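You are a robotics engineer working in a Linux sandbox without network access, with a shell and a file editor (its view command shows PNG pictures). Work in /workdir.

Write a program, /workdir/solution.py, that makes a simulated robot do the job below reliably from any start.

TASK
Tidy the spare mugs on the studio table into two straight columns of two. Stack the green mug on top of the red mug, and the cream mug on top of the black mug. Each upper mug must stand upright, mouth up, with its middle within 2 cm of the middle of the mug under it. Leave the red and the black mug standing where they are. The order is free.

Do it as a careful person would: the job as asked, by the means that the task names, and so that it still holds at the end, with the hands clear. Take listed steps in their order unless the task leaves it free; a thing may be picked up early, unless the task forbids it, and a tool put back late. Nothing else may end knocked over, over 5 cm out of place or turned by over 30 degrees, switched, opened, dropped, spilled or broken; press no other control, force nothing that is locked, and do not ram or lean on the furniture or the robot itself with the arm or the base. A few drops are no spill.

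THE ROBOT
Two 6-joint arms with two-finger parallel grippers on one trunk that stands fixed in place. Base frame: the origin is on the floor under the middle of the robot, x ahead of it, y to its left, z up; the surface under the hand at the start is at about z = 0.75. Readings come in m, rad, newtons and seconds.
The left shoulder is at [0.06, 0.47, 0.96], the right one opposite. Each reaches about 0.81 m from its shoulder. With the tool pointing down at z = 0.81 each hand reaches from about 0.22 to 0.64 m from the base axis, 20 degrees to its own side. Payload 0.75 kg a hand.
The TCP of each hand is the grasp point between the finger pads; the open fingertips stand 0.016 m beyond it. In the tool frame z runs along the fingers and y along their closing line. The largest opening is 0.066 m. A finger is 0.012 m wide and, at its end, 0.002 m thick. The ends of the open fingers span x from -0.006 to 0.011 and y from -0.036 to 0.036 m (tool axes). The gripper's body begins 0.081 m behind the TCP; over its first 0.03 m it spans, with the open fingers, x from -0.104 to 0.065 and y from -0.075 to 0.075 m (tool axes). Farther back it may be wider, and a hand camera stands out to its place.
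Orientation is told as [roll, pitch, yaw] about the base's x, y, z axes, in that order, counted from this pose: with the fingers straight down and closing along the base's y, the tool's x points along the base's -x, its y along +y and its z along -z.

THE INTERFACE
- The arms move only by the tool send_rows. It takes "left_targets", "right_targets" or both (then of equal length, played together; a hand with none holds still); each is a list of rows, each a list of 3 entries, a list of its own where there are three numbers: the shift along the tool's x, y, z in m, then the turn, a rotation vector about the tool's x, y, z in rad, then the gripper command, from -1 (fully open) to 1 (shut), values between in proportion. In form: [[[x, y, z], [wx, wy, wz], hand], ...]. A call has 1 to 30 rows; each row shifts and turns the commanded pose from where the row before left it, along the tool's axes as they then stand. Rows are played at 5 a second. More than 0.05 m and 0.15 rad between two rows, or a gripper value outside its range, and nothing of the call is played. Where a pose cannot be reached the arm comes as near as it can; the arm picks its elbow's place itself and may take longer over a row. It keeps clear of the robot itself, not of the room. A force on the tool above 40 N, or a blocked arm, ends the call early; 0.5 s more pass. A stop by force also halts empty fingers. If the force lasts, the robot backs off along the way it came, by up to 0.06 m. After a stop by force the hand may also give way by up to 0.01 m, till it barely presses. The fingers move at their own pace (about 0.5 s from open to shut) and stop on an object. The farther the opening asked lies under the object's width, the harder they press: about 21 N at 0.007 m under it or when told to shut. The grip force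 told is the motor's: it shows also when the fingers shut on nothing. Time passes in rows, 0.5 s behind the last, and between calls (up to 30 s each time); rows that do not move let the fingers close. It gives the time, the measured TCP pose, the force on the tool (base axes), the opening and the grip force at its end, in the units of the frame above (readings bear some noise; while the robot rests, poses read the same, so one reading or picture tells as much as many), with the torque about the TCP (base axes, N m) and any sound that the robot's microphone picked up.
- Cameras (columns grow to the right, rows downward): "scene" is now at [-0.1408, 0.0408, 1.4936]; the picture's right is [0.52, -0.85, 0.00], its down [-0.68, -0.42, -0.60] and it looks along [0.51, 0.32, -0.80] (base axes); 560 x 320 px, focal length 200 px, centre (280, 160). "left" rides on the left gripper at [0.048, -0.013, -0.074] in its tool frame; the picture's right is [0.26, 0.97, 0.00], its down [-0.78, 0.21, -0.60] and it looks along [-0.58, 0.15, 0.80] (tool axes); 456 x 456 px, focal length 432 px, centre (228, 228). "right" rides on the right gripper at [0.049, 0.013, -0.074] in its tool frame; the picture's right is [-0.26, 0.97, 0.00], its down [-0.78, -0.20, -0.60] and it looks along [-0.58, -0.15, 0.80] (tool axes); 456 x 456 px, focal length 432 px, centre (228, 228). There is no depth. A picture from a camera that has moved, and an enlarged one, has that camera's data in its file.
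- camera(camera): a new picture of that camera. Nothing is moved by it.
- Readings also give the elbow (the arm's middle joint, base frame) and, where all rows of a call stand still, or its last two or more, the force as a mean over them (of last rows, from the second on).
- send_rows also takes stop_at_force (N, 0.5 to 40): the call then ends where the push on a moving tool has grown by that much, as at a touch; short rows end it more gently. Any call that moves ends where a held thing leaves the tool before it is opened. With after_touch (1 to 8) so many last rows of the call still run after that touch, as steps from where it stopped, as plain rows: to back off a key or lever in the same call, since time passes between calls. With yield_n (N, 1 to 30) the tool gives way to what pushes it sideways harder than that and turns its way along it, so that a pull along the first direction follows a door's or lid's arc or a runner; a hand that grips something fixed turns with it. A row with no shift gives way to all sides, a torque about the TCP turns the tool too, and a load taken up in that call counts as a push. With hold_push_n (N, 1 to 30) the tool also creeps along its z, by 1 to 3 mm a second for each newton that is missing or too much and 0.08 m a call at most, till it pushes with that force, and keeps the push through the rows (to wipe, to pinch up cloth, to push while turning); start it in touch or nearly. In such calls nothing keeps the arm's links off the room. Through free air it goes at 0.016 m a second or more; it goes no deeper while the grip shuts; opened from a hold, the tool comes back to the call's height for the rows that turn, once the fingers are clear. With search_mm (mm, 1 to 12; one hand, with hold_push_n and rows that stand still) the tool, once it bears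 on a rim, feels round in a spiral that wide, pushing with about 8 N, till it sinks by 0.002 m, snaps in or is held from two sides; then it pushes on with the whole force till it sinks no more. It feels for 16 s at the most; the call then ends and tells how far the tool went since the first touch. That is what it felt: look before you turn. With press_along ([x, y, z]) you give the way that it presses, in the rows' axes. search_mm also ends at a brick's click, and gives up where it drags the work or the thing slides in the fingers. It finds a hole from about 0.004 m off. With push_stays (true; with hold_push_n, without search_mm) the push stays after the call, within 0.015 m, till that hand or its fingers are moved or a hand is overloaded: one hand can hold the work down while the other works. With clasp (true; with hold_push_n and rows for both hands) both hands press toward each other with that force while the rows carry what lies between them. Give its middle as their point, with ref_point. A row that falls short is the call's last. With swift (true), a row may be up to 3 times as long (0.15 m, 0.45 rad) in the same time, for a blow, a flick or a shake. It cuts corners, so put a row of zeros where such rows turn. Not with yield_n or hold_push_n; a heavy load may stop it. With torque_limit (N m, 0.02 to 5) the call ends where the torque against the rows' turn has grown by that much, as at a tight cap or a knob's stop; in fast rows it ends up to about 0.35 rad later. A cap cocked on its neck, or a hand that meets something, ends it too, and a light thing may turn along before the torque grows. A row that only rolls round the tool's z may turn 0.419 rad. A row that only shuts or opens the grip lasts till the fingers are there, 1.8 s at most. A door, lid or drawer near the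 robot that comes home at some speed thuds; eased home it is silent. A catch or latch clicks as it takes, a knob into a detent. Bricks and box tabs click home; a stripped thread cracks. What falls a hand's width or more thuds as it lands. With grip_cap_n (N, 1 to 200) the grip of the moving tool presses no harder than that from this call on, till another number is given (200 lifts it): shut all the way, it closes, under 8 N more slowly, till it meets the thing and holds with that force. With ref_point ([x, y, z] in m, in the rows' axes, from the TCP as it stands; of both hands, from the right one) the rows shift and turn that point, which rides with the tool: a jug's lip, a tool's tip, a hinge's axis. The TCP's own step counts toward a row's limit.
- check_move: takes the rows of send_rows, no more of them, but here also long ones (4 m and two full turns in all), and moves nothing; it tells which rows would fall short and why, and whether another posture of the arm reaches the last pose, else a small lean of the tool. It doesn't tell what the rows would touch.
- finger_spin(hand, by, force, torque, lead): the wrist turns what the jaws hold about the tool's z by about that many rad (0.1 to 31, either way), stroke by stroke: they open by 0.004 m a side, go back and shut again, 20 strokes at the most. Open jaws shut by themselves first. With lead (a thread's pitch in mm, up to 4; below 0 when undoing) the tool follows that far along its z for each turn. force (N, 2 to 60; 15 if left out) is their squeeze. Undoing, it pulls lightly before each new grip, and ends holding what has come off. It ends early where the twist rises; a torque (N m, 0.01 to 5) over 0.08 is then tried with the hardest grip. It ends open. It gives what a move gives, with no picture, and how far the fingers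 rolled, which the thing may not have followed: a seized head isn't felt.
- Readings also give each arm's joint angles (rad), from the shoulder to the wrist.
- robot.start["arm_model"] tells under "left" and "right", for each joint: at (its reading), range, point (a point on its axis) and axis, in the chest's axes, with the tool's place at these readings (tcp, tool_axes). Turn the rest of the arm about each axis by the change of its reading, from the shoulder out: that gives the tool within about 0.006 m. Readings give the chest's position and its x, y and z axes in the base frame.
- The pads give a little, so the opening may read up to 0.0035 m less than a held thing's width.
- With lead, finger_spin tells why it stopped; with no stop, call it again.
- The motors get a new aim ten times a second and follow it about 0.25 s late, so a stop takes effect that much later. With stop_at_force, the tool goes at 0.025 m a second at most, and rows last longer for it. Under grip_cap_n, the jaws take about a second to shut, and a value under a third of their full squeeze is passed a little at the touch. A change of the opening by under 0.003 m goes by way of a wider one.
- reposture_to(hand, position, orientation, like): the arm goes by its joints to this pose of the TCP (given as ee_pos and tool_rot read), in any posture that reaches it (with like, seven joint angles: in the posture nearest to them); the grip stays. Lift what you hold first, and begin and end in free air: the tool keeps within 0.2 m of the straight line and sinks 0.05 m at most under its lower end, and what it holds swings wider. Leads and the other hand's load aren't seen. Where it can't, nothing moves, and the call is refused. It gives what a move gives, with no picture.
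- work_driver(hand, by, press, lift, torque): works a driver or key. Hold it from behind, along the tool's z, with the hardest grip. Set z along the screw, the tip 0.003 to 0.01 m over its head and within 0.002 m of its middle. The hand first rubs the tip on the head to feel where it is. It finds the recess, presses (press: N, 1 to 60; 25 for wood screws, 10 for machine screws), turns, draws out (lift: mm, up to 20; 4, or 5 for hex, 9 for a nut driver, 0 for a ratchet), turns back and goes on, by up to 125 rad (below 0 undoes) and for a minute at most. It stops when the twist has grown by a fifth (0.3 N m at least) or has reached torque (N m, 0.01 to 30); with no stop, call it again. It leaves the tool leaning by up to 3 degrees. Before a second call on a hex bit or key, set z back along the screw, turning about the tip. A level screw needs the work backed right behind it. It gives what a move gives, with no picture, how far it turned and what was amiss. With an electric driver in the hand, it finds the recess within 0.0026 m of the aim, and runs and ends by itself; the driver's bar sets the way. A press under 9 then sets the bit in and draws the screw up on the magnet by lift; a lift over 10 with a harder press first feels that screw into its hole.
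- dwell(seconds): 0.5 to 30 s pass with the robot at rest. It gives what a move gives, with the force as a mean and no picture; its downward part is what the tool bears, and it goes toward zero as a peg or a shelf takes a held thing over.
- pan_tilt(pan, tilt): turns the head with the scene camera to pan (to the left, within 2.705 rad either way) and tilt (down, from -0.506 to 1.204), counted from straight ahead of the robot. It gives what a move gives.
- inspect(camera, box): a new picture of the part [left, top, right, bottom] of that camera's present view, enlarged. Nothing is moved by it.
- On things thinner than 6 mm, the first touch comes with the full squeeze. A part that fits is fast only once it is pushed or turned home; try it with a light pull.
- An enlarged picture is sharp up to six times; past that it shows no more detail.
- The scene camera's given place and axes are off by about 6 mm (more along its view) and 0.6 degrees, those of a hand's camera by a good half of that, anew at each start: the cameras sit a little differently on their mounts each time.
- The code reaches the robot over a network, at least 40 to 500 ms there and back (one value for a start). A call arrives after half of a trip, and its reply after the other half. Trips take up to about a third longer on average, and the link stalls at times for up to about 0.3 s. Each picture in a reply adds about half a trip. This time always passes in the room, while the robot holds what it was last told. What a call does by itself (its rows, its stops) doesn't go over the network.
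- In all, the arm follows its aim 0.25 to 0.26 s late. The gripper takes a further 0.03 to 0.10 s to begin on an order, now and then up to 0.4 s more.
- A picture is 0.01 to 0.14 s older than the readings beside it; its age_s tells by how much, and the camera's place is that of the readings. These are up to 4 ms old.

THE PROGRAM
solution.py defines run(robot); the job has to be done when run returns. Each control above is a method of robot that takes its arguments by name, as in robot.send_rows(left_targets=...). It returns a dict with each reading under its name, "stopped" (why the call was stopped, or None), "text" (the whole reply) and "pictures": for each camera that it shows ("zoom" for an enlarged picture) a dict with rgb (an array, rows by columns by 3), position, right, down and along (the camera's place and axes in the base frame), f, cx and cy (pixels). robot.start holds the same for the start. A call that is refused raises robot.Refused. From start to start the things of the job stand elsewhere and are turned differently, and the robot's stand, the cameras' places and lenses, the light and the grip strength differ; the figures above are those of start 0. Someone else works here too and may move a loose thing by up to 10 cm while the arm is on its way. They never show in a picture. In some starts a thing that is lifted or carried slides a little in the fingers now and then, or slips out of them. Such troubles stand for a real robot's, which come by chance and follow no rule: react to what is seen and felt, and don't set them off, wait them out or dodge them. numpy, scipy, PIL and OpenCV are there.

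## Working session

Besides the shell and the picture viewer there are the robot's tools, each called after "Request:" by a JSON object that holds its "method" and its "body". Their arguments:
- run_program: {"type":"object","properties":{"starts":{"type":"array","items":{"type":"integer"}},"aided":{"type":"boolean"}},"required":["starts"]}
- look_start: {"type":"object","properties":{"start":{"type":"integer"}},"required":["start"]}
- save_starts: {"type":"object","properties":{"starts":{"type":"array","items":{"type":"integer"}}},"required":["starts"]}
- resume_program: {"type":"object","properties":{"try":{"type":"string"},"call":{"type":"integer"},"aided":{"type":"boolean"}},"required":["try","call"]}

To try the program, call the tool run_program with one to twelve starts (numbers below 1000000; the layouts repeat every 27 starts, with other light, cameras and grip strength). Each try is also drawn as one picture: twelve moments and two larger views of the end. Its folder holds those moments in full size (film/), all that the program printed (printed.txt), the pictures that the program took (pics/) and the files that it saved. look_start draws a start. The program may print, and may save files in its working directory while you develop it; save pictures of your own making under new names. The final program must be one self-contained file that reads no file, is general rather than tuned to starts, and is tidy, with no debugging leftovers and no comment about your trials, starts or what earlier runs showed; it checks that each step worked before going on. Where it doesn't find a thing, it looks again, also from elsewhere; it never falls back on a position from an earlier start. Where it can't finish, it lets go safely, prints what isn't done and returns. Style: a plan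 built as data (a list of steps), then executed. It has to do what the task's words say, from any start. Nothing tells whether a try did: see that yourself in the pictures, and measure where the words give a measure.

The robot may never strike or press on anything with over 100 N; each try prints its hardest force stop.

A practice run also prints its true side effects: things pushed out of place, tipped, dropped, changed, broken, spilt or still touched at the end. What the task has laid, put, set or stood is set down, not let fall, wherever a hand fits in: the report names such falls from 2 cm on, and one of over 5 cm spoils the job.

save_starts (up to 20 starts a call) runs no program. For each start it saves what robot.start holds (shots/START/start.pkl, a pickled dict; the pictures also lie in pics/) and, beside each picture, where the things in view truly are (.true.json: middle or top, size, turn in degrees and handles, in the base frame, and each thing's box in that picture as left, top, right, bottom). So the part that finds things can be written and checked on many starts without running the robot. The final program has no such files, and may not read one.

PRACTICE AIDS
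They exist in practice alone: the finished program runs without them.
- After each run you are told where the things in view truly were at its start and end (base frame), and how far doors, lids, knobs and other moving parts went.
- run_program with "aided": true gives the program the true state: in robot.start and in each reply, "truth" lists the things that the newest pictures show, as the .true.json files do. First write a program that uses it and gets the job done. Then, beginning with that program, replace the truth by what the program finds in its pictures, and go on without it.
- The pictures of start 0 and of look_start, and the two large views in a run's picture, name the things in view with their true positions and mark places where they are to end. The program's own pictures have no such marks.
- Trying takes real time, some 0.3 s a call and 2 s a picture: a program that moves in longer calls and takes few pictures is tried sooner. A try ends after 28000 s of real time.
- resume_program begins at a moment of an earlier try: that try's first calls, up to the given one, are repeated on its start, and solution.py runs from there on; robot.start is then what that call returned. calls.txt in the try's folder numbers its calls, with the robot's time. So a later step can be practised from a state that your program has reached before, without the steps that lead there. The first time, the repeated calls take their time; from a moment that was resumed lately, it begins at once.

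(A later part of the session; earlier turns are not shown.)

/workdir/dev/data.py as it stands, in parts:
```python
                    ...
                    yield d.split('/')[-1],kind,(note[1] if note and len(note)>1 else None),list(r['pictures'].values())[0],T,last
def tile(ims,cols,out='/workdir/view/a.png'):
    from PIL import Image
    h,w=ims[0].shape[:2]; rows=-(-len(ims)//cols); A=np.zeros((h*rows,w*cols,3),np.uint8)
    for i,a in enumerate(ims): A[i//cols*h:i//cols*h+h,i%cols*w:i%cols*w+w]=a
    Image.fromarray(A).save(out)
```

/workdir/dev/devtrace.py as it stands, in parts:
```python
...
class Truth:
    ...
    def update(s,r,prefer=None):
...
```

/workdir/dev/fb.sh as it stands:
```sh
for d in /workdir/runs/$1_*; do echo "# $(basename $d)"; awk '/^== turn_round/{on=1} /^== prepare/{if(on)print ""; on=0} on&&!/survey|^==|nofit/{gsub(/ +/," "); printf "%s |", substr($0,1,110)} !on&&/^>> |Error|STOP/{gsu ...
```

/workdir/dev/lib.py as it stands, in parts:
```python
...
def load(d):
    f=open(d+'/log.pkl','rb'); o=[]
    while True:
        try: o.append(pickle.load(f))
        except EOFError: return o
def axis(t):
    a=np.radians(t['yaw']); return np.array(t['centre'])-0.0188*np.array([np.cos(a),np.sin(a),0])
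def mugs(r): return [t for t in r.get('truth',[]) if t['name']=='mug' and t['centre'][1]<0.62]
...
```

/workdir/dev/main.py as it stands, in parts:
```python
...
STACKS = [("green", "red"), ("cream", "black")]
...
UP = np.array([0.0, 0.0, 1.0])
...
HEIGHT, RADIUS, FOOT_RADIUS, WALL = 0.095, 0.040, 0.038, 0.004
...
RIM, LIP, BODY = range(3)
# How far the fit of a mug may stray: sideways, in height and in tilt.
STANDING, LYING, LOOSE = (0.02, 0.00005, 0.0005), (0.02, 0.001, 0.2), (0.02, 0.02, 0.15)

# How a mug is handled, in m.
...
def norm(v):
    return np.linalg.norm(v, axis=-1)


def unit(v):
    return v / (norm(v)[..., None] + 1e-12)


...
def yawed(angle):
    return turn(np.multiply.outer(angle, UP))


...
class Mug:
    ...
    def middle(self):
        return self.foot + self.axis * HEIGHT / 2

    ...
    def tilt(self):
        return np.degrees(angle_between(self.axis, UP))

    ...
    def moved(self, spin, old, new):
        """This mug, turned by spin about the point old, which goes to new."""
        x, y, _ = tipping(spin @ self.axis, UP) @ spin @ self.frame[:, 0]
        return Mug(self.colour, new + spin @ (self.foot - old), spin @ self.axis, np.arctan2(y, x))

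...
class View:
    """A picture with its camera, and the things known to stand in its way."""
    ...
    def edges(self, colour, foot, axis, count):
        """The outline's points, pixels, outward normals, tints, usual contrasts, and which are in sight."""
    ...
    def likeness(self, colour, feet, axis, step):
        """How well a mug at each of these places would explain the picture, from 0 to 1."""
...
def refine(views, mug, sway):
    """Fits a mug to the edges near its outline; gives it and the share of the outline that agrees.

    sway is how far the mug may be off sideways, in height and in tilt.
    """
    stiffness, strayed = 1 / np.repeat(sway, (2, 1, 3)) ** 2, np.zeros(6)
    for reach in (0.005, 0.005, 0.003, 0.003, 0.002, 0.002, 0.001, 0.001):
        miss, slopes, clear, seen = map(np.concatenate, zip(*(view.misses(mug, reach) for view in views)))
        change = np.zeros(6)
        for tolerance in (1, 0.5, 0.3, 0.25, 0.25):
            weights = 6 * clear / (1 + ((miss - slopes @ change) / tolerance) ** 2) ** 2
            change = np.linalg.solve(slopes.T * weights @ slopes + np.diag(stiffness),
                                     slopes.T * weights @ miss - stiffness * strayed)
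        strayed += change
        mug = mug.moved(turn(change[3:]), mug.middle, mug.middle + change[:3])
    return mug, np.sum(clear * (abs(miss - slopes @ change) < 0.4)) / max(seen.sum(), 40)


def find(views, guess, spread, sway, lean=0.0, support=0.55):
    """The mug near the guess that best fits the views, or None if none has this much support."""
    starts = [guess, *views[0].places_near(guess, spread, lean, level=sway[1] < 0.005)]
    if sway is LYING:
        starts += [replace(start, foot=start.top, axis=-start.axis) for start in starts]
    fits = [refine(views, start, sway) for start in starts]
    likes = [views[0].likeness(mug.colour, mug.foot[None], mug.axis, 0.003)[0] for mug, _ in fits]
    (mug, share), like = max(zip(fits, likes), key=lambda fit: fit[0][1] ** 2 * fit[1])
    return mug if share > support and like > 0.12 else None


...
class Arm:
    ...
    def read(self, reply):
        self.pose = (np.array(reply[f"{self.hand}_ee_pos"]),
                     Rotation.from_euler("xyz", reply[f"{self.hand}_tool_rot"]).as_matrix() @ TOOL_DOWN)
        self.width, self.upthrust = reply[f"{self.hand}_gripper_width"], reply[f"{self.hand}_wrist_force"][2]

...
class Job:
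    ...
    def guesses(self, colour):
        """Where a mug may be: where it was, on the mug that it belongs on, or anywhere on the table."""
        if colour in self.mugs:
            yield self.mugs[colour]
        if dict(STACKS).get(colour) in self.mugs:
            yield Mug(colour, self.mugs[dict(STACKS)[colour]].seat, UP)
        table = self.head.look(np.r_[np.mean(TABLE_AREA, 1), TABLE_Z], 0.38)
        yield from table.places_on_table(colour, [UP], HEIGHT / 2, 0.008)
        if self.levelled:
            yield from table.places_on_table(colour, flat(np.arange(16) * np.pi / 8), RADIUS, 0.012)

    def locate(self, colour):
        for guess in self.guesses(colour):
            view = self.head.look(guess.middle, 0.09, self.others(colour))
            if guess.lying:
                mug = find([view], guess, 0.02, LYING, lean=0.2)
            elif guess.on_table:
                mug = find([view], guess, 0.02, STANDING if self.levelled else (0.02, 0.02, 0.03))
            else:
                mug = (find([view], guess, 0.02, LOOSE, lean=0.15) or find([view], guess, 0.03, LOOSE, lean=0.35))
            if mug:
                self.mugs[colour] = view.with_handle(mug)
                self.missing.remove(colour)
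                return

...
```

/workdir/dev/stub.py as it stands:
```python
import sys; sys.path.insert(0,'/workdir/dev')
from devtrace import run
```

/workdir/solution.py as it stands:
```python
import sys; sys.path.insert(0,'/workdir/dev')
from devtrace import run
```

Request:
{"method": "resume_program", "body": {"try": "015_start34", "call": 108, "aided": true}}

```text
start 34: the program ran to its end; ended at 314 s after 120 calls; force stops 0; side effects: mug tipped; picture: runs/031_start34/film.png
truly, at the start (base frame, m): mug middle [0.417, 0.252, 0.797], turned -90.0 degrees; mug middle [0.28, 0.187, 0.797], turned 164.0 degrees; mug middle [0.289, -0.219, 0.797], turned -90.0 degrees; mug middle [0.439, 0.027, 0.797], turned -15.0 degrees; guest boom swivel middle [0.554, 0.271, 0.847], turned to -0.0 degrees (shut 0.0, open 40.0); host boom swivel middle [0.564, -0.087, 0.847], turned to -0.0 degrees (shut 0.0, open 40.0); sticky notes middle [0.58, 0.385, 0.755], turned -84.0 degrees; highlighter middle [0.552, 0.519, 0.758], turned 8.0 degrees; index card middle [0.58, 0.1, 0.75], its own corners [[0.539, 0.161, 0.75], [0.545, 0.035, 0.75], [0.621, 0.039, 0.75], [0.615, 0.165, 0.75]], 100% lying open; marker pen middle [0.61, 0.51, 0.758], turned -5.0 degrees; guest boom arm middle [0.81, 0.316, 0.948], turned to -0.0 degrees (shut 0.0, open 45.0); highlighter cap middle [0.546, 0.566, 0.759], turned 8.0 degrees; binder clip middle [0.56, -0.19, 0.758], turned -70.0 degrees
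truly, at the end (base frame, m): mug middle [0.279, 0.187, 0.889], turned 164.0 degrees; mug middle [0.28, 0.187, 0.797], turned 164.0 degrees; mug middle [0.378, -0.157, 0.781], turned 11.0 degrees; mug middle [0.439, 0.027, 0.797], turned -15.0 degrees; guest fader middle [0.39, -0.535, 0.788], slid to 0.06 (shut 0.0, open 0.06); guest mute button middle [0.422, -0.535, 0.783], slid to -0.0 (shut 0.0, open 0.002); host fader middle [0.39, -0.585, 0.788], slid to 0.06 (shut 0.0, open 0.06); guest gain knob middle [0.463, -0.535, 0.789], turned to 135.0 degrees (shut 0.0, open 270.0); host mute button middle [0.422, -0.585, 0.783], slid to -0.0 (shut 0.0, open 0.002); music fader middle [0.33, -0.635, 0.788], slid to 0.0 (shut 0.0, open 0.06); host gain knob middle [0.463, -0.585, 0.789], turned to 135.0 degrees (shut 0.0, open 270.0); jingle button middle [0.422, -0.635, 0.783], slid to -0.0 (shut 0.0, open 0.002); guest boom swivel middle [0.554, 0.271, 0.847], turned to -0.0 degrees (shut 0.0, open 40.0); memory card middle [0.541, -0.397, 0.751], turned -78.0 degrees; recording console cord middle [0.554, -0.484, 0.758]; headphone volume knob middle [0.4, -0.7, 0.789], turned to 135.0 degrees (shut 0.0, open 270.0)
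truly, parts that move: guest boom swivel turns from 0 (shut) to 40 (open) degrees: -0 at the start, -0 to -0 on the way, -0 at the end; host boom swivel turns from 0 (shut) to 40 (open) degrees: -0 at the start, -0 to -0 on the way, -0 at the end; guest boom arm turns from 0 (shut) to 45 (open) degrees: -0 at the start, -0 to -0 on the way, -0 at the end; host fader slides from 0 (shut) to 60 (open) mm: 60 at the start, 60 to 60 on the way, 60 at the end; guest fader slides from 0 (shut) to 60 (open) mm: 60 at the start, 60 to 60 on the way, 60 at the end; host mute button slides from 0 (shut) to 2 (open) mm: -0 at the start, -0 to -0 on the way, -0 at the end; guest mute button slides from 0 (shut) to 2 (open) mm: -0 at the start, -0 to -0 on the way, -0 at the end; host gain knob turns from 0 (shut) to 270 (open) degrees: 135 at the start, 135 to 135 on the way, 135 at the end
Setback: the cream mug is not where it was.
Setback: the cream mug is not where it was.
Setback: the cream mug is not where it was.
Setback: the cream mug is not where it was.
Setback: the cream mug is not where it was.
Setback: the cream mug is not where it was.
Setback: the cream mug is not where it was.
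Setback: the cream mug is not where it was.
green on red: done
cream on black: NOT done
```

```bash
cd /workdir && sh dev/fb.sh 031 | tr '|' '\n' | cut -c1-150 | head -40; cp dev/stub.py solution.py
```

```text
# 031_start34
 lies [ 0.223 -0.101 0.79 ] dir 121 handle [-0.5 -0.3 0.8] -> right cost 7.8 [ 0.08 -0.04] 165 
 lies [ 0.354 -0.167 0.79 ] dir -114 handle [-0.8 0.3 0.5] -> right cost 6.8 [0. 0.] 30 
 lies [ 0.353 -0.173 0.79 ] dir 80 handle [-0.8 0.4 0.4] -> right cost 9.8 [0. 0.] -165 
>> Setback: the cream mug is not where it was. 
 lies [ 0.353 -0.173 0.79 ] dir 81 handle [-0.8 0.4 0.4] -> right cost 5.2 [0. 0.] -165 
>> Setback: the cream mug is not where it was. 
 lies [ 0.353 -0.173 0.79 ] dir 81 handle [-0.8 0.4 0.4] -> right cost 5.2 [0. 0.] -165 
>> Setback: the cream mug is not where it was. 
 lies [ 0.353 -0.173 0.79 ] dir 81 handle [-0.8 0.4 0.4] -> right cost 5.2 [0. 0.] -165 
>> Setback: the cream mug is not where it was. 
 lies [ 0.353 -0.173 0.79 ] dir 81 handle [-0.8 0.4 0.4] -> right cost 5.2 [0. 0.] -165 
>> Setback: the cream mug is not where it was. 
 lies [ 0.353 -0.173 0.79 ] dir 81 handle [-0.8 0.4 0.4] -> right cost 5.2 [0. 0.] -165 
>> Setback: the cream mug is not where it was. 
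 lies [ 0.353 -0.173 0.79 ] dir 81 handle [-0.8 0.4 0.4] -> right cost 5.2 [0. 0.] -165 
>> Setback: the cream mug is not where it was. 
 lies [ 0.353 -0.173 0.79 ] dir 81 handle [-0.8 0.4 0.4] -> right cost 5.2 [0. 0.] -165 
>> Setback: the cream mug is not where it was. 
>> green on red: done 
>> cream on black: NOT done 
```

Request:
{"method": "resume_program", "body": {"try": "020_start110", "call": 59, "aided": true}}

```text
start 110: the program ran to its end; ended at 370 s after 172 calls; force stops 0; side effects: none; picture: runs/032_start110/film.png
truly, at the start (base frame, m): mug middle [0.387, 0.394, 0.797], turned -90.0 degrees; mug middle [0.315, 0.174, 0.797], turned 114.0 degrees; mug middle [0.323, -0.36, 0.797], turned -90.0 degrees; mug middle [0.351, -0.083, 0.797], turned 159.0 degrees; host boom swivel middle [0.514, -0.137, 0.847], turned to -0.0 degrees (shut 0.0, open 40.0); guest boom swivel middle [0.504, 0.221, 0.847], turned to -0.0 degrees (shut 0.0, open 40.0); binder clip middle [0.51, -0.24, 0.758], turned -70.0 degrees; index card middle [0.53, 0.05, 0.75], its own corners [[0.489, 0.111, 0.75], [0.495, -0.015, 0.75], [0.571, -0.011, 0.75], [0.565, 0.115, 0.75]], 100% lying open; pen middle [0.58, -0.31, 0.755], turned -86.0 degrees; host boom arm middle [0.766, -0.155, 0.939], turned to -0.0 degrees (shut 0.0, open 45.0); memory card middle [0.496, -0.402, 0.751], turned -98.0 degrees
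truly, at the end (base frame, m): mug middle [0.316, 0.175, 0.889], turned 109.0 degrees; mug middle [0.315, 0.174, 0.797], turned 114.0 degrees; mug middle [0.351, -0.085, 0.889], turned 164.0 degrees; mug middle [0.351, -0.083, 0.797], turned 159.0 degrees; guest fader middle [0.34, -0.585, 0.788], slid to 0.06 (shut 0.0, open 0.06); guest mute button middle [0.372, -0.585, 0.783], slid to -0.0 (shut 0.0, open 0.002); guest gain knob middle [0.413, -0.585, 0.789], turned to 135.0 degrees (shut 0.0, open 270.0); host fader middle [0.34, -0.635, 0.788], slid to 0.06 (shut 0.0, open 0.06); host mute button middle [0.372, -0.635, 0.783], slid to -0.0 (shut 0.0, open 0.002); highlighter middle [0.502, 0.469, 0.758], turned 8.0 degrees; host gain knob middle [0.413, -0.635, 0.789], turned to 135.0 degrees (shut 0.0, open 270.0); guest boom swivel middle [0.504, 0.221, 0.847], turned to -0.0 degrees (shut 0.0, open 40.0); highlighter cap middle [0.496, 0.516, 0.759], turned 8.0 degrees; dial middle [0.38, 0.68, 0.798], turned to 0.0 degrees (shut 0.0, open 355.0); memory card middle [0.491, -0.447, 0.751], turned -78.0 degrees; memory card middle [0.496, -0.402, 0.751], turned -98.0 degrees
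truly, parts that move: host boom swivel turns from 0 (shut) to 40 (open) degrees: -0 at the start, -0 to -0 on the way, -0 at the end; guest boom swivel turns from 0 (shut) to 40 (open) degrees: -0 at the start, -0 to -0 on the way, -0 at the end; host boom arm turns from 0 (shut) to 45 (open) degrees: -0 at the start, -0 to -0 on the way, -0 at the end; guest fader slides from 0 (shut) to 60 (open) mm: 60 at the start, 60 to 60 on the way, 60 at the end; guest mute button slides from 0 (shut) to 2 (open) mm: -0 at the start, -0 to -0 on the way, -0 at the end; guest gain knob turns from 0 (shut) to 270 (open) degrees: 135 at the start, 135 to 135 on the way, 135 at the end; host fader slides from 0 (shut) to 60 (open) mm: 60 at the start, 60 to 60 on the way, 60 at the end; host mute button slides from 0 (shut) to 2 (open) mm: -0 at the start, -0 to -0 on the way, -0 at the end
Setback: no standing green mug is in sight.
Setback: the fingers do not hold the mug's wall.
green on red: done
cream on black: done
```

```bash
cd /workdir && sh dev/fb.sh 032 | tr '|' '\n' | cut -c1-150 | head -40
```

```text
# 032_start110
>> Setback: no standing green mug is in sight. 
 lies [0.32 0.456 0.788] dir 88 handle [-0.2 0. 1. ] -> left cost 6.4 [ 0. -0.08] 0 
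 lies [0.315 0.384 0.789] dir 85 handle [-0.2 0. 1. ] -> left cost 3.9 [0. 0.] 0 
 offset [ -11.1 4.6 -4.3] skew [-0. -0.5] 
 confirm 0.75 [ -0.4 -0.4 4.6] 
 confirm 0.60 [ -3.5 -12.2 -1.9] 
 confirm 0.66 [ -1.9 -1.8 -0.2] 
 w 0.0117 T mid[ -7.1 220.1 -82.5] tilt 89 
 see foot [ -33.0 237.2 -64.2] ax [ 3. -5.3] q0.84 mid [ -30.5 232.8 -64.5] T mid[ -31.3 236.9 -68.5] tilt 6 l 
 STOP stopped in row 3 (left hand): the held thing left the tool; the commanded pose is now the measured one  
>> Setback: the fingers do not hold the mug's wall. 

>> green on red: done 
>> cream on black: done 
```

```bash
cd /workdir/dev && cat > t16.py <<'EOF'
import lib,numpy as np,main,cv2,sys
from main import *
from PIL import Image
L=lib.load('/workdir/runs/031_start34')
F=[kw for k,kw,r in L if k=='note' and kw[0]=='fit' and kw[1]=='cream']
def mk(d):
    v=View.__new__(View); v.__dict__.update(d); v.rgb=v.rgb.astype(np.float32); v.blurred={}; return v
ims=[]
for i,f in enumerate(F[:22]):
    _,c,r,q,vs,g,a,k=f
    print(i,'lying' if g.lying else '',vs[0]['size'],r and np.degrees(np.arctan2(r.axis[1],r.axis[0])).round(),np.round(q,2))
f=[f for f in F if f[2] and f[2].lying and 70<np.degrees(np.arctan2(f[2].axis[1],f[2].axis[0]))<90][0]
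v=mk(f[4][0]); m=f[2]
for mug in (m,replace(m,foot=m.top,axis=-m.axis)):
    for da in (-0.4,-0.2,0,0.2,0.4):
        r,sh=refine([v],mug.moved(yawed(da),mug.middle,mug.middle),LYING); print(da,np.degrees(np.arctan2(r.axis[1],r.axis[0])).round(),r.middle.round(3),round(sh,2),v.likeness('cream',r.foot[None],r.axis,0.003).round(2))
im=v.rgb.astype(np.uint8).copy(); P,px,_,_,_,seen=v.edges('cream',m.foot,m.axis,30)
for p in px[seen]: cv2.circle(im,(int(p[0]),int(p[1])),1,(255,0,0),-1)
Image.fromarray(im).save('/workdir/view/a.png')
EOF
python3 t16.py
```

```text
0  [560 320] None [0.08 0.12]
1  [560 320] None [0.21 0.34]
2  [560 320] None [0.15 0.33]
3  [560 320] None [0.15 0.2 ]
4  [560 320] None [0.18 0.23]
5  [560 320] None [0.2  0.19]
6 lying [560 320] None [0.2  0.32]
7 lying [560 320] 121.0 [0.69 0.57]
8 lying [456 456] 119.0 [0.66 0.54]
9 lying [560 320] None [0.06 0.13]
10  [560 320] None [0.21 0.3 ]
11  [560 320] None [0.18 0.34]
12  [560 320] None [0.18 0.09]
13  [560 320] None [0.16 0.23]
14  [560 320] None [0.18 0.19]
15 lying [560 320] -114.0 [0.85 0.95]
16 lying [456 456] -117.0 [0.73 0.82]
17 lying [560 320] 80.0 [0.85 0.95]
18 lying [456 456] None [0.31 0.54]
19 lying [560 320] 81.0 [0.86 0.95]
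20 lying [456 456] None [0.32 0.55]
21 lying [560 320] 81.0 [0.85 0.95]
-0.4 80.0 [ 0.353 -0.173  0.79 ] 0.86 [0.95]
-0.2 80.0 [ 0.353 -0.173  0.79 ] 0.83 [0.95]
0 80.0 [ 0.353 -0.173  0.79 ] 0.85 [0.95]
0.2 80.0 [ 0.353 -0.173  0.79 ] 0.85 [0.95]
0.4 80.0 [ 0.353 -0.173  0.79 ] 0.84 [0.95]
-0.4 -102.0 [ 0.352 -0.172  0.79 ] 0.38 [0.67]
-0.2 -99.0 [ 0.353 -0.172  0.79 ] 0.37 [0.67]
0 -99.0 [ 0.352 -0.172  0.79 ] 0.38 [0.67]
0.2 -99.0 [ 0.352 -0.172  0.79 ] 0.38 [0.67]
0.4 -82.0 [ 0.354 -0.172  0.79 ] 0.13 [0.37]
```

View /workdir/view/a.png

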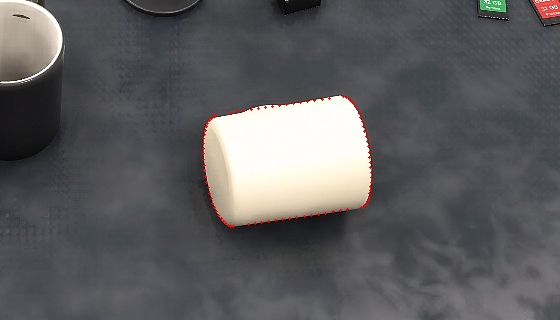

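```bash
cd /workdir/dev && python3 - <<'EOF'
s=open('main.py').read()
def rep(a,b):
    global s
    assert s.count(a)==1,(s.count(a),a); s=s.replace(a,b)
rep('''# How far the fit of a mug may stray: sideways, in height and in tilt.
STANDING, LYING, LOOSE = (0.02, 0.00005, 0.0005), (0.02, 0.001, 0.2), (0.02, 0.02, 0.15)
''','''# How far the fit of a mug may stray: sideways, in height, in tilt and, if that differs, about the vertical.
STANDING, LYING, LOOSE = (0.02, 0.00005, 0.0005), (0.02, 0.001, 0.005, 0.3), (0.02, 0.02, 0.15)
''')
rep('''    """Fits a mug to the edges near its outline; gives it and the share of the outline that agrees.

    sway is how far the mug may be off sideways, in height and in tilt.
    """
    stiffness, strayed = 1 / np.repeat(sway, (2, 1, 3)) ** 2, np.zeros(6)
''','''    """Fits a mug to the edges near its outline; gives it and the share of the outline that agrees."""
    stiffness, strayed = 1 / np.take(sway, [0, 0, 1, 2, 2, -1]) ** 2, np.zeros(6)
''')
rep('''        starts += [replace(start, foot=start.top, axis=-start.axis) for start in starts]
''','''        starts = [start.moved(yawed(end + swing), start.middle, start.middle)
                  for start in starts for end in (0, np.pi) for swing in (-0.25, 0, 0.25)]
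''')
rep("mug = find([view], guess, 0.02, LYING, lean=0.2)","mug = find([view], guess, 0.02, LYING)")
open('main.py','w').write(s)
EOF
cat > t17.py <<'EOF'
import lib,numpy as np,main,glob,time
from main import *
def mk(d):
    v=View.__new__(View); v.__dict__.update(d); v.rgb=v.rgb.astype(np.float32); v.blurred={}; return v
D=lambda m:np.degrees(np.arctan2(m.axis[1],m.axis[0]))
for d in sorted(glob.glob('/workdir/runs/02[3-9]_*')+glob.glob('/workdir/runs/03[0-2]_*')):
    last=None; T=None; out=[]
    for k,kw,r in lib.load(d):
        if k=='inspect': T=[t for t in lib.mugs(r) if t['tilt']>60]
        if k=='note' and kw[0]=='fit' and kw[2] and kw[2].lying and kw[4][0]['size'][0]==560:
            _,c,m,q,vs,g,a,_=kw
            if last is not None and norm(m.top-last)<0.004: continue
            last=m.top; g=replace(g,foot=g.middle*[1,1,0]+UP*0.79-unit(g.axis*[1,1,0])*HEIGHT/2,axis=unit(g.axis*[1,1,0]))
            v=mk(vs[0]); fits=[]; f0=main.refine
            def sr(*a): r=f0(*a); fits.append(r); return r
            main.refine=sr; n=main.find([v],g,0.02,LYING); main.refine=f0
            t=min(T,key=lambda t:norm(np.array(t['centre'])-m.middle)) if T else None
            if n:
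                same=max(s for x,s in fits if x.axis@n.axis>0); rev=max(s for x,s in fits if x.axis@n.axis<0)
                out.append('%s %4.0f>%4.0f t%.0f %.2f/%.2f T%s'%(c[0],D(m),D(n),n.tilt,same,rev,t and '%.0f'%((t['yaw']+90+90)%180-90)))
            else: out.append('%s %4.0f>NONE %.2f'%(c[0],D(m),max(s for _,s in fits)))
    print(d[-12:],' | '.join(out))
EOF
python3 t17.py
```

```text
023_start112 g -147>-147 t90 0.89/0.45 T33 | g  -98> -98 t90 0.93/0.46 T82
024_start107 g   19>  19 t90 0.79/0.44 T19 | c   12>  11 t90 0.91/0.44 T12 | g   94>  93 t90 0.61/0.45 T-86 | c   12>  11 t90 0.91/0.46 T12 | c  -88> -88 t90 0.93/0.47 T-88
025_start108 g  -63> -63 t90 0.70/0.63 T-63 | g -105>-105 t90 0.96/0.44 T75
026_start110 g   88>  89 t90 0.73/0.41 T-84 | g   88>  88 t90 0.66/0.38 T-87
027_start108 g  123> 123 t90 0.84/0.53 T-56 | g   69>  70 t90 0.60/0.47 T70
/028_start34 
/029_start34 c  121> 120 t90 0.58/0.47 T-57 | c -115>-114 t90 1.00/0.68 T66 | c  136> 136 t89 0.94/0.71 T-43 | c   85>  85 t90 0.77/0.62 T85
/030_start34 c  121> 120 t90 0.57/0.47 T-57 | c -114>-114 t90 1.00/0.69 T67 | c  130> 130 t89 0.93/0.70 T-49 | c -109>-109 t90 1.00/0.49 T72 | c  133> 133 t89 0.95/0.69 T-46 | c   83>  83 t90 0.82/0.63 T83 | c   83>  83 t90 0.79/0.62 T84 | c   85>  85 t90 0.80/0.65 T86
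/031_start34 c  121> 120 t90 0.58/0.48 T-57 | c -114>-114 t90 0.85/0.69 T66 | c   80> -80 t90 0.96/0.16 T-79
032_start110 g   88>  88 t90 0.57/0.37 T-84 | g   85>  85 t90 0.58/0.35 T-88
```

```bash
cd /workdir && sed -i 's/mug = find(\[view\], guess, 0.02, LYING)/mug = find([view], guess, 0.02, LYING, support=0.48)/' dev/main.py && grep -c "support=0.48" dev/main.py && printf "import sys; sys.path.insert(0,'/workdir/dev')\nfrom resume import run\n" > solution.py; cat dev/which.txt
```

```text
1
015_start34
```

Request:
{"method": "resume_program", "body": {"try": "015_start34", "call": 108, "aided": true}}

```text
start 34: the program ran to its end; ended at 448 s after 224 calls; force stops 0; side effects: none; picture: runs/033_start34/film.png
truly, at the start (base frame, m): mug middle [0.417, 0.252, 0.797], turned -90.0 degrees; mug middle [0.28, 0.187, 0.797], turned 164.0 degrees; mug middle [0.289, -0.219, 0.797], turned -90.0 degrees; mug middle [0.439, 0.027, 0.797], turned -15.0 degrees; guest boom swivel middle [0.554, 0.271, 0.847], turned to -0.0 degrees (shut 0.0, open 40.0); host boom swivel middle [0.564, -0.087, 0.847], turned to -0.0 degrees (shut 0.0, open 40.0); sticky notes middle [0.58, 0.385, 0.755], turned -84.0 degrees; highlighter middle [0.552, 0.519, 0.758], turned 8.0 degrees; index card middle [0.58, 0.1, 0.75], its own corners [[0.539, 0.161, 0.75], [0.545, 0.035, 0.75], [0.621, 0.039, 0.75], [0.615, 0.165, 0.75]], 100% lying open; marker pen middle [0.61, 0.51, 0.758], turned -5.0 degrees; guest boom arm middle [0.81, 0.316, 0.948], turned to -0.0 degrees (shut 0.0, open 45.0); highlighter cap middle [0.546, 0.566, 0.759], turned 8.0 degrees; binder clip middle [0.56, -0.19, 0.758], turned -70.0 degrees
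truly, at the end (base frame, m): mug middle [0.279, 0.187, 0.889], turned 164.0 degrees; mug middle [0.28, 0.187, 0.797], turned 164.0 degrees; mug middle [0.438, 0.031, 0.888], turned -2.0 degrees; mug middle [0.437, 0.027, 0.797], turned -11.0 degrees; guest fader middle [0.39, -0.535, 0.788], slid to 0.06 (shut 0.0, open 0.06); guest mute button middle [0.422, -0.535, 0.783], slid to -0.0 (shut 0.0, open 0.002); host fader middle [0.39, -0.585, 0.788], slid to 0.06 (shut 0.0, open 0.06); guest gain knob middle [0.463, -0.535, 0.789], turned to 135.0 degrees (shut 0.0, open 270.0); host mute button middle [0.422, -0.585, 0.783], slid to -0.0 (shut 0.0, open 0.002); music fader middle [0.33, -0.635, 0.788], slid to 0.0 (shut 0.0, open 0.06); host gain knob middle [0.463, -0.585, 0.789], turned to 135.0 degrees (shut 0.0, open 270.0); jingle button middle [0.422, -0.635, 0.783], slid to -0.0 (shut 0.0, open 0.002); guest boom swivel middle [0.554, 0.271, 0.847], turned to -0.0 degrees (shut 0.0, open 40.0); memory card middle [0.541, -0.397, 0.751], turned -78.0 degrees; recording console cord middle [0.554, -0.484, 0.758]; headphone volume knob middle [0.4, -0.7, 0.789], turned to 135.0 degrees (shut 0.0, open 270.0)
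truly, parts that move: guest boom swivel turns from 0 (shut) to 40 (open) degrees: -0 at the start, -0 to -0 on the way, -0 at the end; host boom swivel turns from 0 (shut) to 40 (open) degrees: -0 at the start, -0 to -0 on the way, -0 at the end; guest boom arm turns from 0 (shut) to 45 (open) degrees: -0 at the start, -0 to -0 on the way, -0 at the end; host fader slides from 0 (shut) to 60 (open) mm: 60 at the start, 60 to 60 on the way, 60 at the end; guest fader slides from 0 (shut) to 60 (open) mm: 60 at the start, 60 to 60 on the way, 60 at the end; host mute button slides from 0 (shut) to 2 (open) mm: -0 at the start, -0 to -0 on the way, -0 at the end; guest mute button slides from 0 (shut) to 2 (open) mm: -0 at the start, -0 to -0 on the way, -0 at the end; host gain knob turns from 0 (shut) to 270 (open) degrees: 135 at the start, 135 to 135 on the way, 135 at the end
Setback: the cream mug is no longer at the fingers.
Setback: the fingers do not hold the mug's wall.
green on red: done
cream on black: done
```

```bash
cd /workdir && sh dev/fb.sh 033 | tr '|' '\n' | cut -c1-150 | head -40; cp dev/stub.py solution.py
```

```text
# 033_start34
 lies [ 0.224 -0.102 0.789] dir 120 handle [-0.5 -0.3 0.8] -> right cost 7.5 [ 0.08 -0.04] 165 
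 lies [ 0.332 -0.186 0.791] dir -126 handle [-0.7 0.5 0.5] -> right cost 6.8 [0. 0.] 45 
 lies [ 0.332 -0.187 0.788] dir -73 handle [-0.8 -0.2 0.6] -> right cost 3.0 [0. 0.] 0 
 offset [ 3.8 13.9 5.5] skew [ 0.2 -0.7] 
 confirm 0.68 [ 7.3 -10.5 -2.7] 
 confirm 0.85 [ -0.7 -0.5 1.3] 
 w 0.0102 T mid[ -87.2 -213.1 -107.5] tilt 89 
 see foot [ -92.4 -265.3 -49.8] ax [ 8.9 20.2] q0.97 mid [ -85.0 -248.5 -53.4] T mid[ -80.3 -249.8 -53.5] tilt 
 w 0.0046 T mid[ -80.3 -249.8 -90.5] tilt 0 
 w 0.0400 T mid[ -80.3 -249.8 -91.5] tilt 0 

>> Setback: the cream mug is no longer at the fingers. 
 STOP stopped in row 10 (right hand): the held thing left the tool; th 
>> Setback: the fingers do not hold the mug's wall. 
>> green on red: done 
>> cream on black: done 
```

Request:
{"method": "resume_program", "body": {"try": "020_start112", "call": 45, "aided": true}}

```text
start 112: the program ran to its end; ended at 460 s after 226 calls; force stops 0; side effects: none; picture: runs/034_start112/film.png
truly, at the start (base frame, m): mug middle [0.412, 0.257, 0.797], turned -90.0 degrees; mug middle [0.391, 0.081, 0.797], turned 32.0 degrees; mug middle [0.41, -0.363, 0.797], turned -90.0 degrees; mug middle [0.266, -0.136, 0.797], turned 153.0 degrees; guest boom swivel middle [0.504, 0.171, 0.847], turned to -0.0 degrees (shut 0.0, open 40.0); host boom swivel middle [0.514, -0.187, 0.847], turned to -0.0 degrees (shut 0.0, open 40.0); index card middle [0.53, 0.0, 0.75], its own corners [[0.489, 0.061, 0.75], [0.495, -0.066, 0.75], [0.571, -0.062, 0.75], [0.565, 0.065, 0.75]], 100% lying open; sticky notes middle [0.53, 0.285, 0.755], turned -84.0 degrees; binder clip middle [0.51, -0.29, 0.758], turned -70.0 degrees; highlighter middle [0.502, 0.419, 0.758], turned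 8.0 degrees; marker pen middle [0.56, 0.41, 0.758], turned -5.0 degrees
truly, at the end (base frame, m): mug middle [0.392, 0.079, 0.889], turned 28.0 degrees; mug middle [0.391, 0.081, 0.797], turned 32.0 degrees; mug middle [0.267, -0.134, 0.889], turned 145.0 degrees; mug middle [0.266, -0.136, 0.797], turned 153.0 degrees; guest fader middle [0.34, -0.635, 0.788], slid to 0.06 (shut 0.0, open 0.06); dial middle [0.38, 0.63, 0.798], turned to 0.0 degrees (shut 0.0, open 355.0); guest mute button middle [0.372, -0.635, 0.783], slid to -0.0 (shut 0.0, open 0.002); guest gain knob middle [0.413, -0.635, 0.789], turned to 135.0 degrees (shut 0.0, open 270.0); memory card middle [0.496, -0.452, 0.751], turned -98.0 degrees; highlighter cap middle [0.496, 0.466, 0.759], turned 8.0 degrees; memory card middle [0.491, -0.497, 0.751], turned -78.0 degrees; highlighter middle [0.502, 0.419, 0.758], turned 8.0 degrees; kitchen timer middle [0.38, 0.63, 0.767], turned -80.0 degrees; host fader middle [0.34, -0.685, 0.788], slid to 0.06 (shut 0.0, open 0.06); sponge middle [0.51, 0.55, 0.766]; host gain knob middle [0.413, -0.685, 0.789], turned to 135.0 degrees (shut 0.0, open 270.0)
truly, parts that move: guest boom swivel turns from 0 (shut) to 40 (open) degrees: -0 at the start, -0 to -0 on the way, -0 at the end; host boom swivel turns from 0 (shut) to 40 (open) degrees: -0 at the start, -0 to -0 on the way, -0 at the end; dial turns from 0 (shut) to 355 (open) degrees: 0 at the start, 0 to 0 on the way, 0 at the end; guest boom arm turns from 0 (shut) to 45 (open) degrees: -0 at the start, -0 to -0 on the way, -0 at the end; host boom arm turns from 0 (shut) to 45 (open) degrees: -0 at the start, -0 to -0 on the way, -0 at the end; guest fader slides from 0 (shut) to 60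 (open) mm: 60 at the start, 60 to 60 on the way, 60 at the end; guest gain knob turns from 0 (shut) to 270 (open) degrees: 135 at the start, 135 to 135 on the way, 135 at the end; host fader slides from 0 (shut) to 60 (open) mm: 60 at the start, 60 to 60 on the way, 60 at the end
Setback: no standing green mug is in sight.
Setback: the fingers do not hold the mug's wall.
green on red: done
cream on black: done
```

```bash
cd /workdir && sh dev/fb.sh 034 | tr '|' '\n' | cut -c1-150 | head -40; cp dev/main.py solution.py
```

```text
# 034_start112
>> Setback: no standing green mug is in sight. 
 lies [0.396 0.29 0.787] dir -147 handle [ 0.5 -0.8 -0.4] -> left cost 2.7 [-0.04 0.04] 45 
 lies [0.359 0.345 0.788] dir -111 handle [ 0.9 -0.3 -0.4] -> left cost 3.1 [0. 0.] 15 
 lies [0.35 0.347 0.788] dir -79 handle [-0.9 -0.2 0.5] -> left cost 3.7 [0. 0.] 0 
 offset [ -5.1 5.1 -0.5] skew [ 0.8 -5.3] 
 confirm 0.53 [ 8.5 10.0 7.7] 
 confirm 0.80 [ -2.4 7.3 1.5] 
 confirm 0.60 [ 1.3 -1.1 1.1] 
 w 0.0110 T mid[ -35.9 299.0 -106.5] tilt 90 
 STOP stopped in row 6 (left hand): the held thing left the tool; the commanded pose is now the measured one  
>> Setback: the fingers do not hold the mug's wall. 
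 lies [0.354 0.381 0.787] dir -105 handle [-0. 0. 1.] -> left cost 1.5 [0. 0.] 0 
 offset [ -15.0 5.4 0.5] skew [-1.3 -4.3] 
 confirm 0.86 [ 22.2 -3.3 9.3] 
 confirm 0.78 [ 0.8 3.5 0.2] 
 w 0.0121 T mid[ -32.0 317.5 -106.5] tilt 90 
 see foot [ -15.5 302.6 -52.9] ax [3.7 5.2] q0.85 mid [ -12.5 306.9 -53.2] T mid[ -16.6 305.7 -49.5] tilt 6 la 
 w 0.0056 T mid[ -15.6 308.7 -91.5] tilt 0 
 w 0.0398 T mid[ -15.6 308.7 -91.5] tilt 0 

>> green on red: done 
>> cream on black: done 
```

```bash
cd /workdir && python3 - <<'EOF'
s=open('dev/main.py').read()
a='''        if self.levelled:
            yield from'''
b='''        if self.levelled and colour in dict(STACKS):
            yield from'''
assert s.count(a)==1; open('dev/main.py','w').write(s.replace(a,b))
EOF
cp dev/main.py solution.py; cp dev/main.py dev/main_v6.py; python3 -m pyflakes solution.py 2>&1 | head; awk 'length>120' solution.py; grep -n "open(\|import \|print(" solution.py; sed -n '/def turn_round/,$p' solution.py
```

```text
python3.13: No module named pyflakes
7:from contextlib import suppress
8:from dataclasses import dataclass, replace
10:import cv2
11:import numpy as np
12:from scipy.spatial.transform import Rotation
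1084:            print(f"Setback: {setback}.")
1088:        print(f"{upper} on {lower}: {'done' if job.is_stacked(upper, lower) else 'NOT done'}")
    def turn_round(self, upper, lower):
        """Turns a fallen mug on the table until a hand can get at its mouth, and in another way than last time."""
        self.side = None
        for reluctance in (1.5, 3, 6, 20):
            if not self.has_fallen(upper):
                raise Setback(f"the {upper} mug does not lie where it did")
            mug = self.mugs[upper]
            tried = any(norm(mug.top - mouth) < 0.01 for mouth in self.mouths_tried)
            self.grasp, shift, swing = choose_righting(mug, self.others(upper), self.far, -20 if tried else reluctance)
            self.arm = self.arms[self.grasp.hand]
            if not swing and not shift.any():
                self.mouths_tried.append(mug.top)
                return
            swing = np.clip(swing, -LONGEST_SWING, LONGEST_SWING) + TURN_LOSS * np.sign(swing)
            self.grasp = choose_straddle(mug, shift, swing)
            self.arm = self.arms[self.grasp.hand]
            self.approach(upper, lower)
            self.drag(mug, shift, swing)
            self.survey()
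        raise Setback(f"the mouth of the fallen {upper} mug is out of reach")

    def stand_up(self, upper, lower):
        """Lifts the fallen mug, turns it upright, sees how it hangs, and sets it on the table."""
        self.arm.shift(UP * 0.05)
        self.bring(np.r_[self.held.middle[:2], TABLE_Z + 2 * HOVER])
        self.watch(upper, lower)
        self.put_down()
        self.check_hold()

    def look_again(self, *_):
        self.survey()

    # -- after a setback

    def let_go(self):
        """Sets a held mug back on the table, and opens the hand."""
        if self.hold:
            home = self.homes[self.held.colour]
            with suppress(Setback):
                self.raise_for(home.middle)
                self.bring(self.over_all(home.middle), home.yaw)
        if self.hold:
            self.put_down()
        if self.arm and self.arm.grip > -1:
            self.open_hand()


RIGHTING = [Job.turn_round, Job.approach, Job.grip, Job.stand_up, Job.release, Job.look_again]
STACKING = [Job.prepare, Job.approach, Job.grip, Job.lift, Job.carry, Job.sight_seat, Job.line_up, Job.set_down,
            Job.release, Job.verify]


def make_plan(job, tries):
    """The steps for the stacks that are still to be built, the least tried one first."""
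    stacks = [stack for stack in STACKS if not job.is_stacked(*stack) and tries[stack] < ATTEMPTS]
    return [(step, stack) for stack in sorted(stacks, key=tries.get)
            for step in (RIGHTING + STACKING if job.has_fallen(stack[0]) else STACKING)]


def run(robot):
    job, tries = Job(robot), dict.fromkeys(STACKS, 0)
    job.survey()
    while plan := make_plan(job, tries):
        try:
            for step, stack in plan:
                tries[stack] += step in (RIGHTING[0], STACKING[0])
                step(job, *stack)
        except (Setback, robot.Refused) as setback:
            print(f"Setback: {setback}.")
            job.let_go()
            job.survey()
    for upper, lower in STACKS:
        print(f"{upper} on {lower}: {'done' if job.is_stacked(upper, lower) else 'NOT done'}")
```

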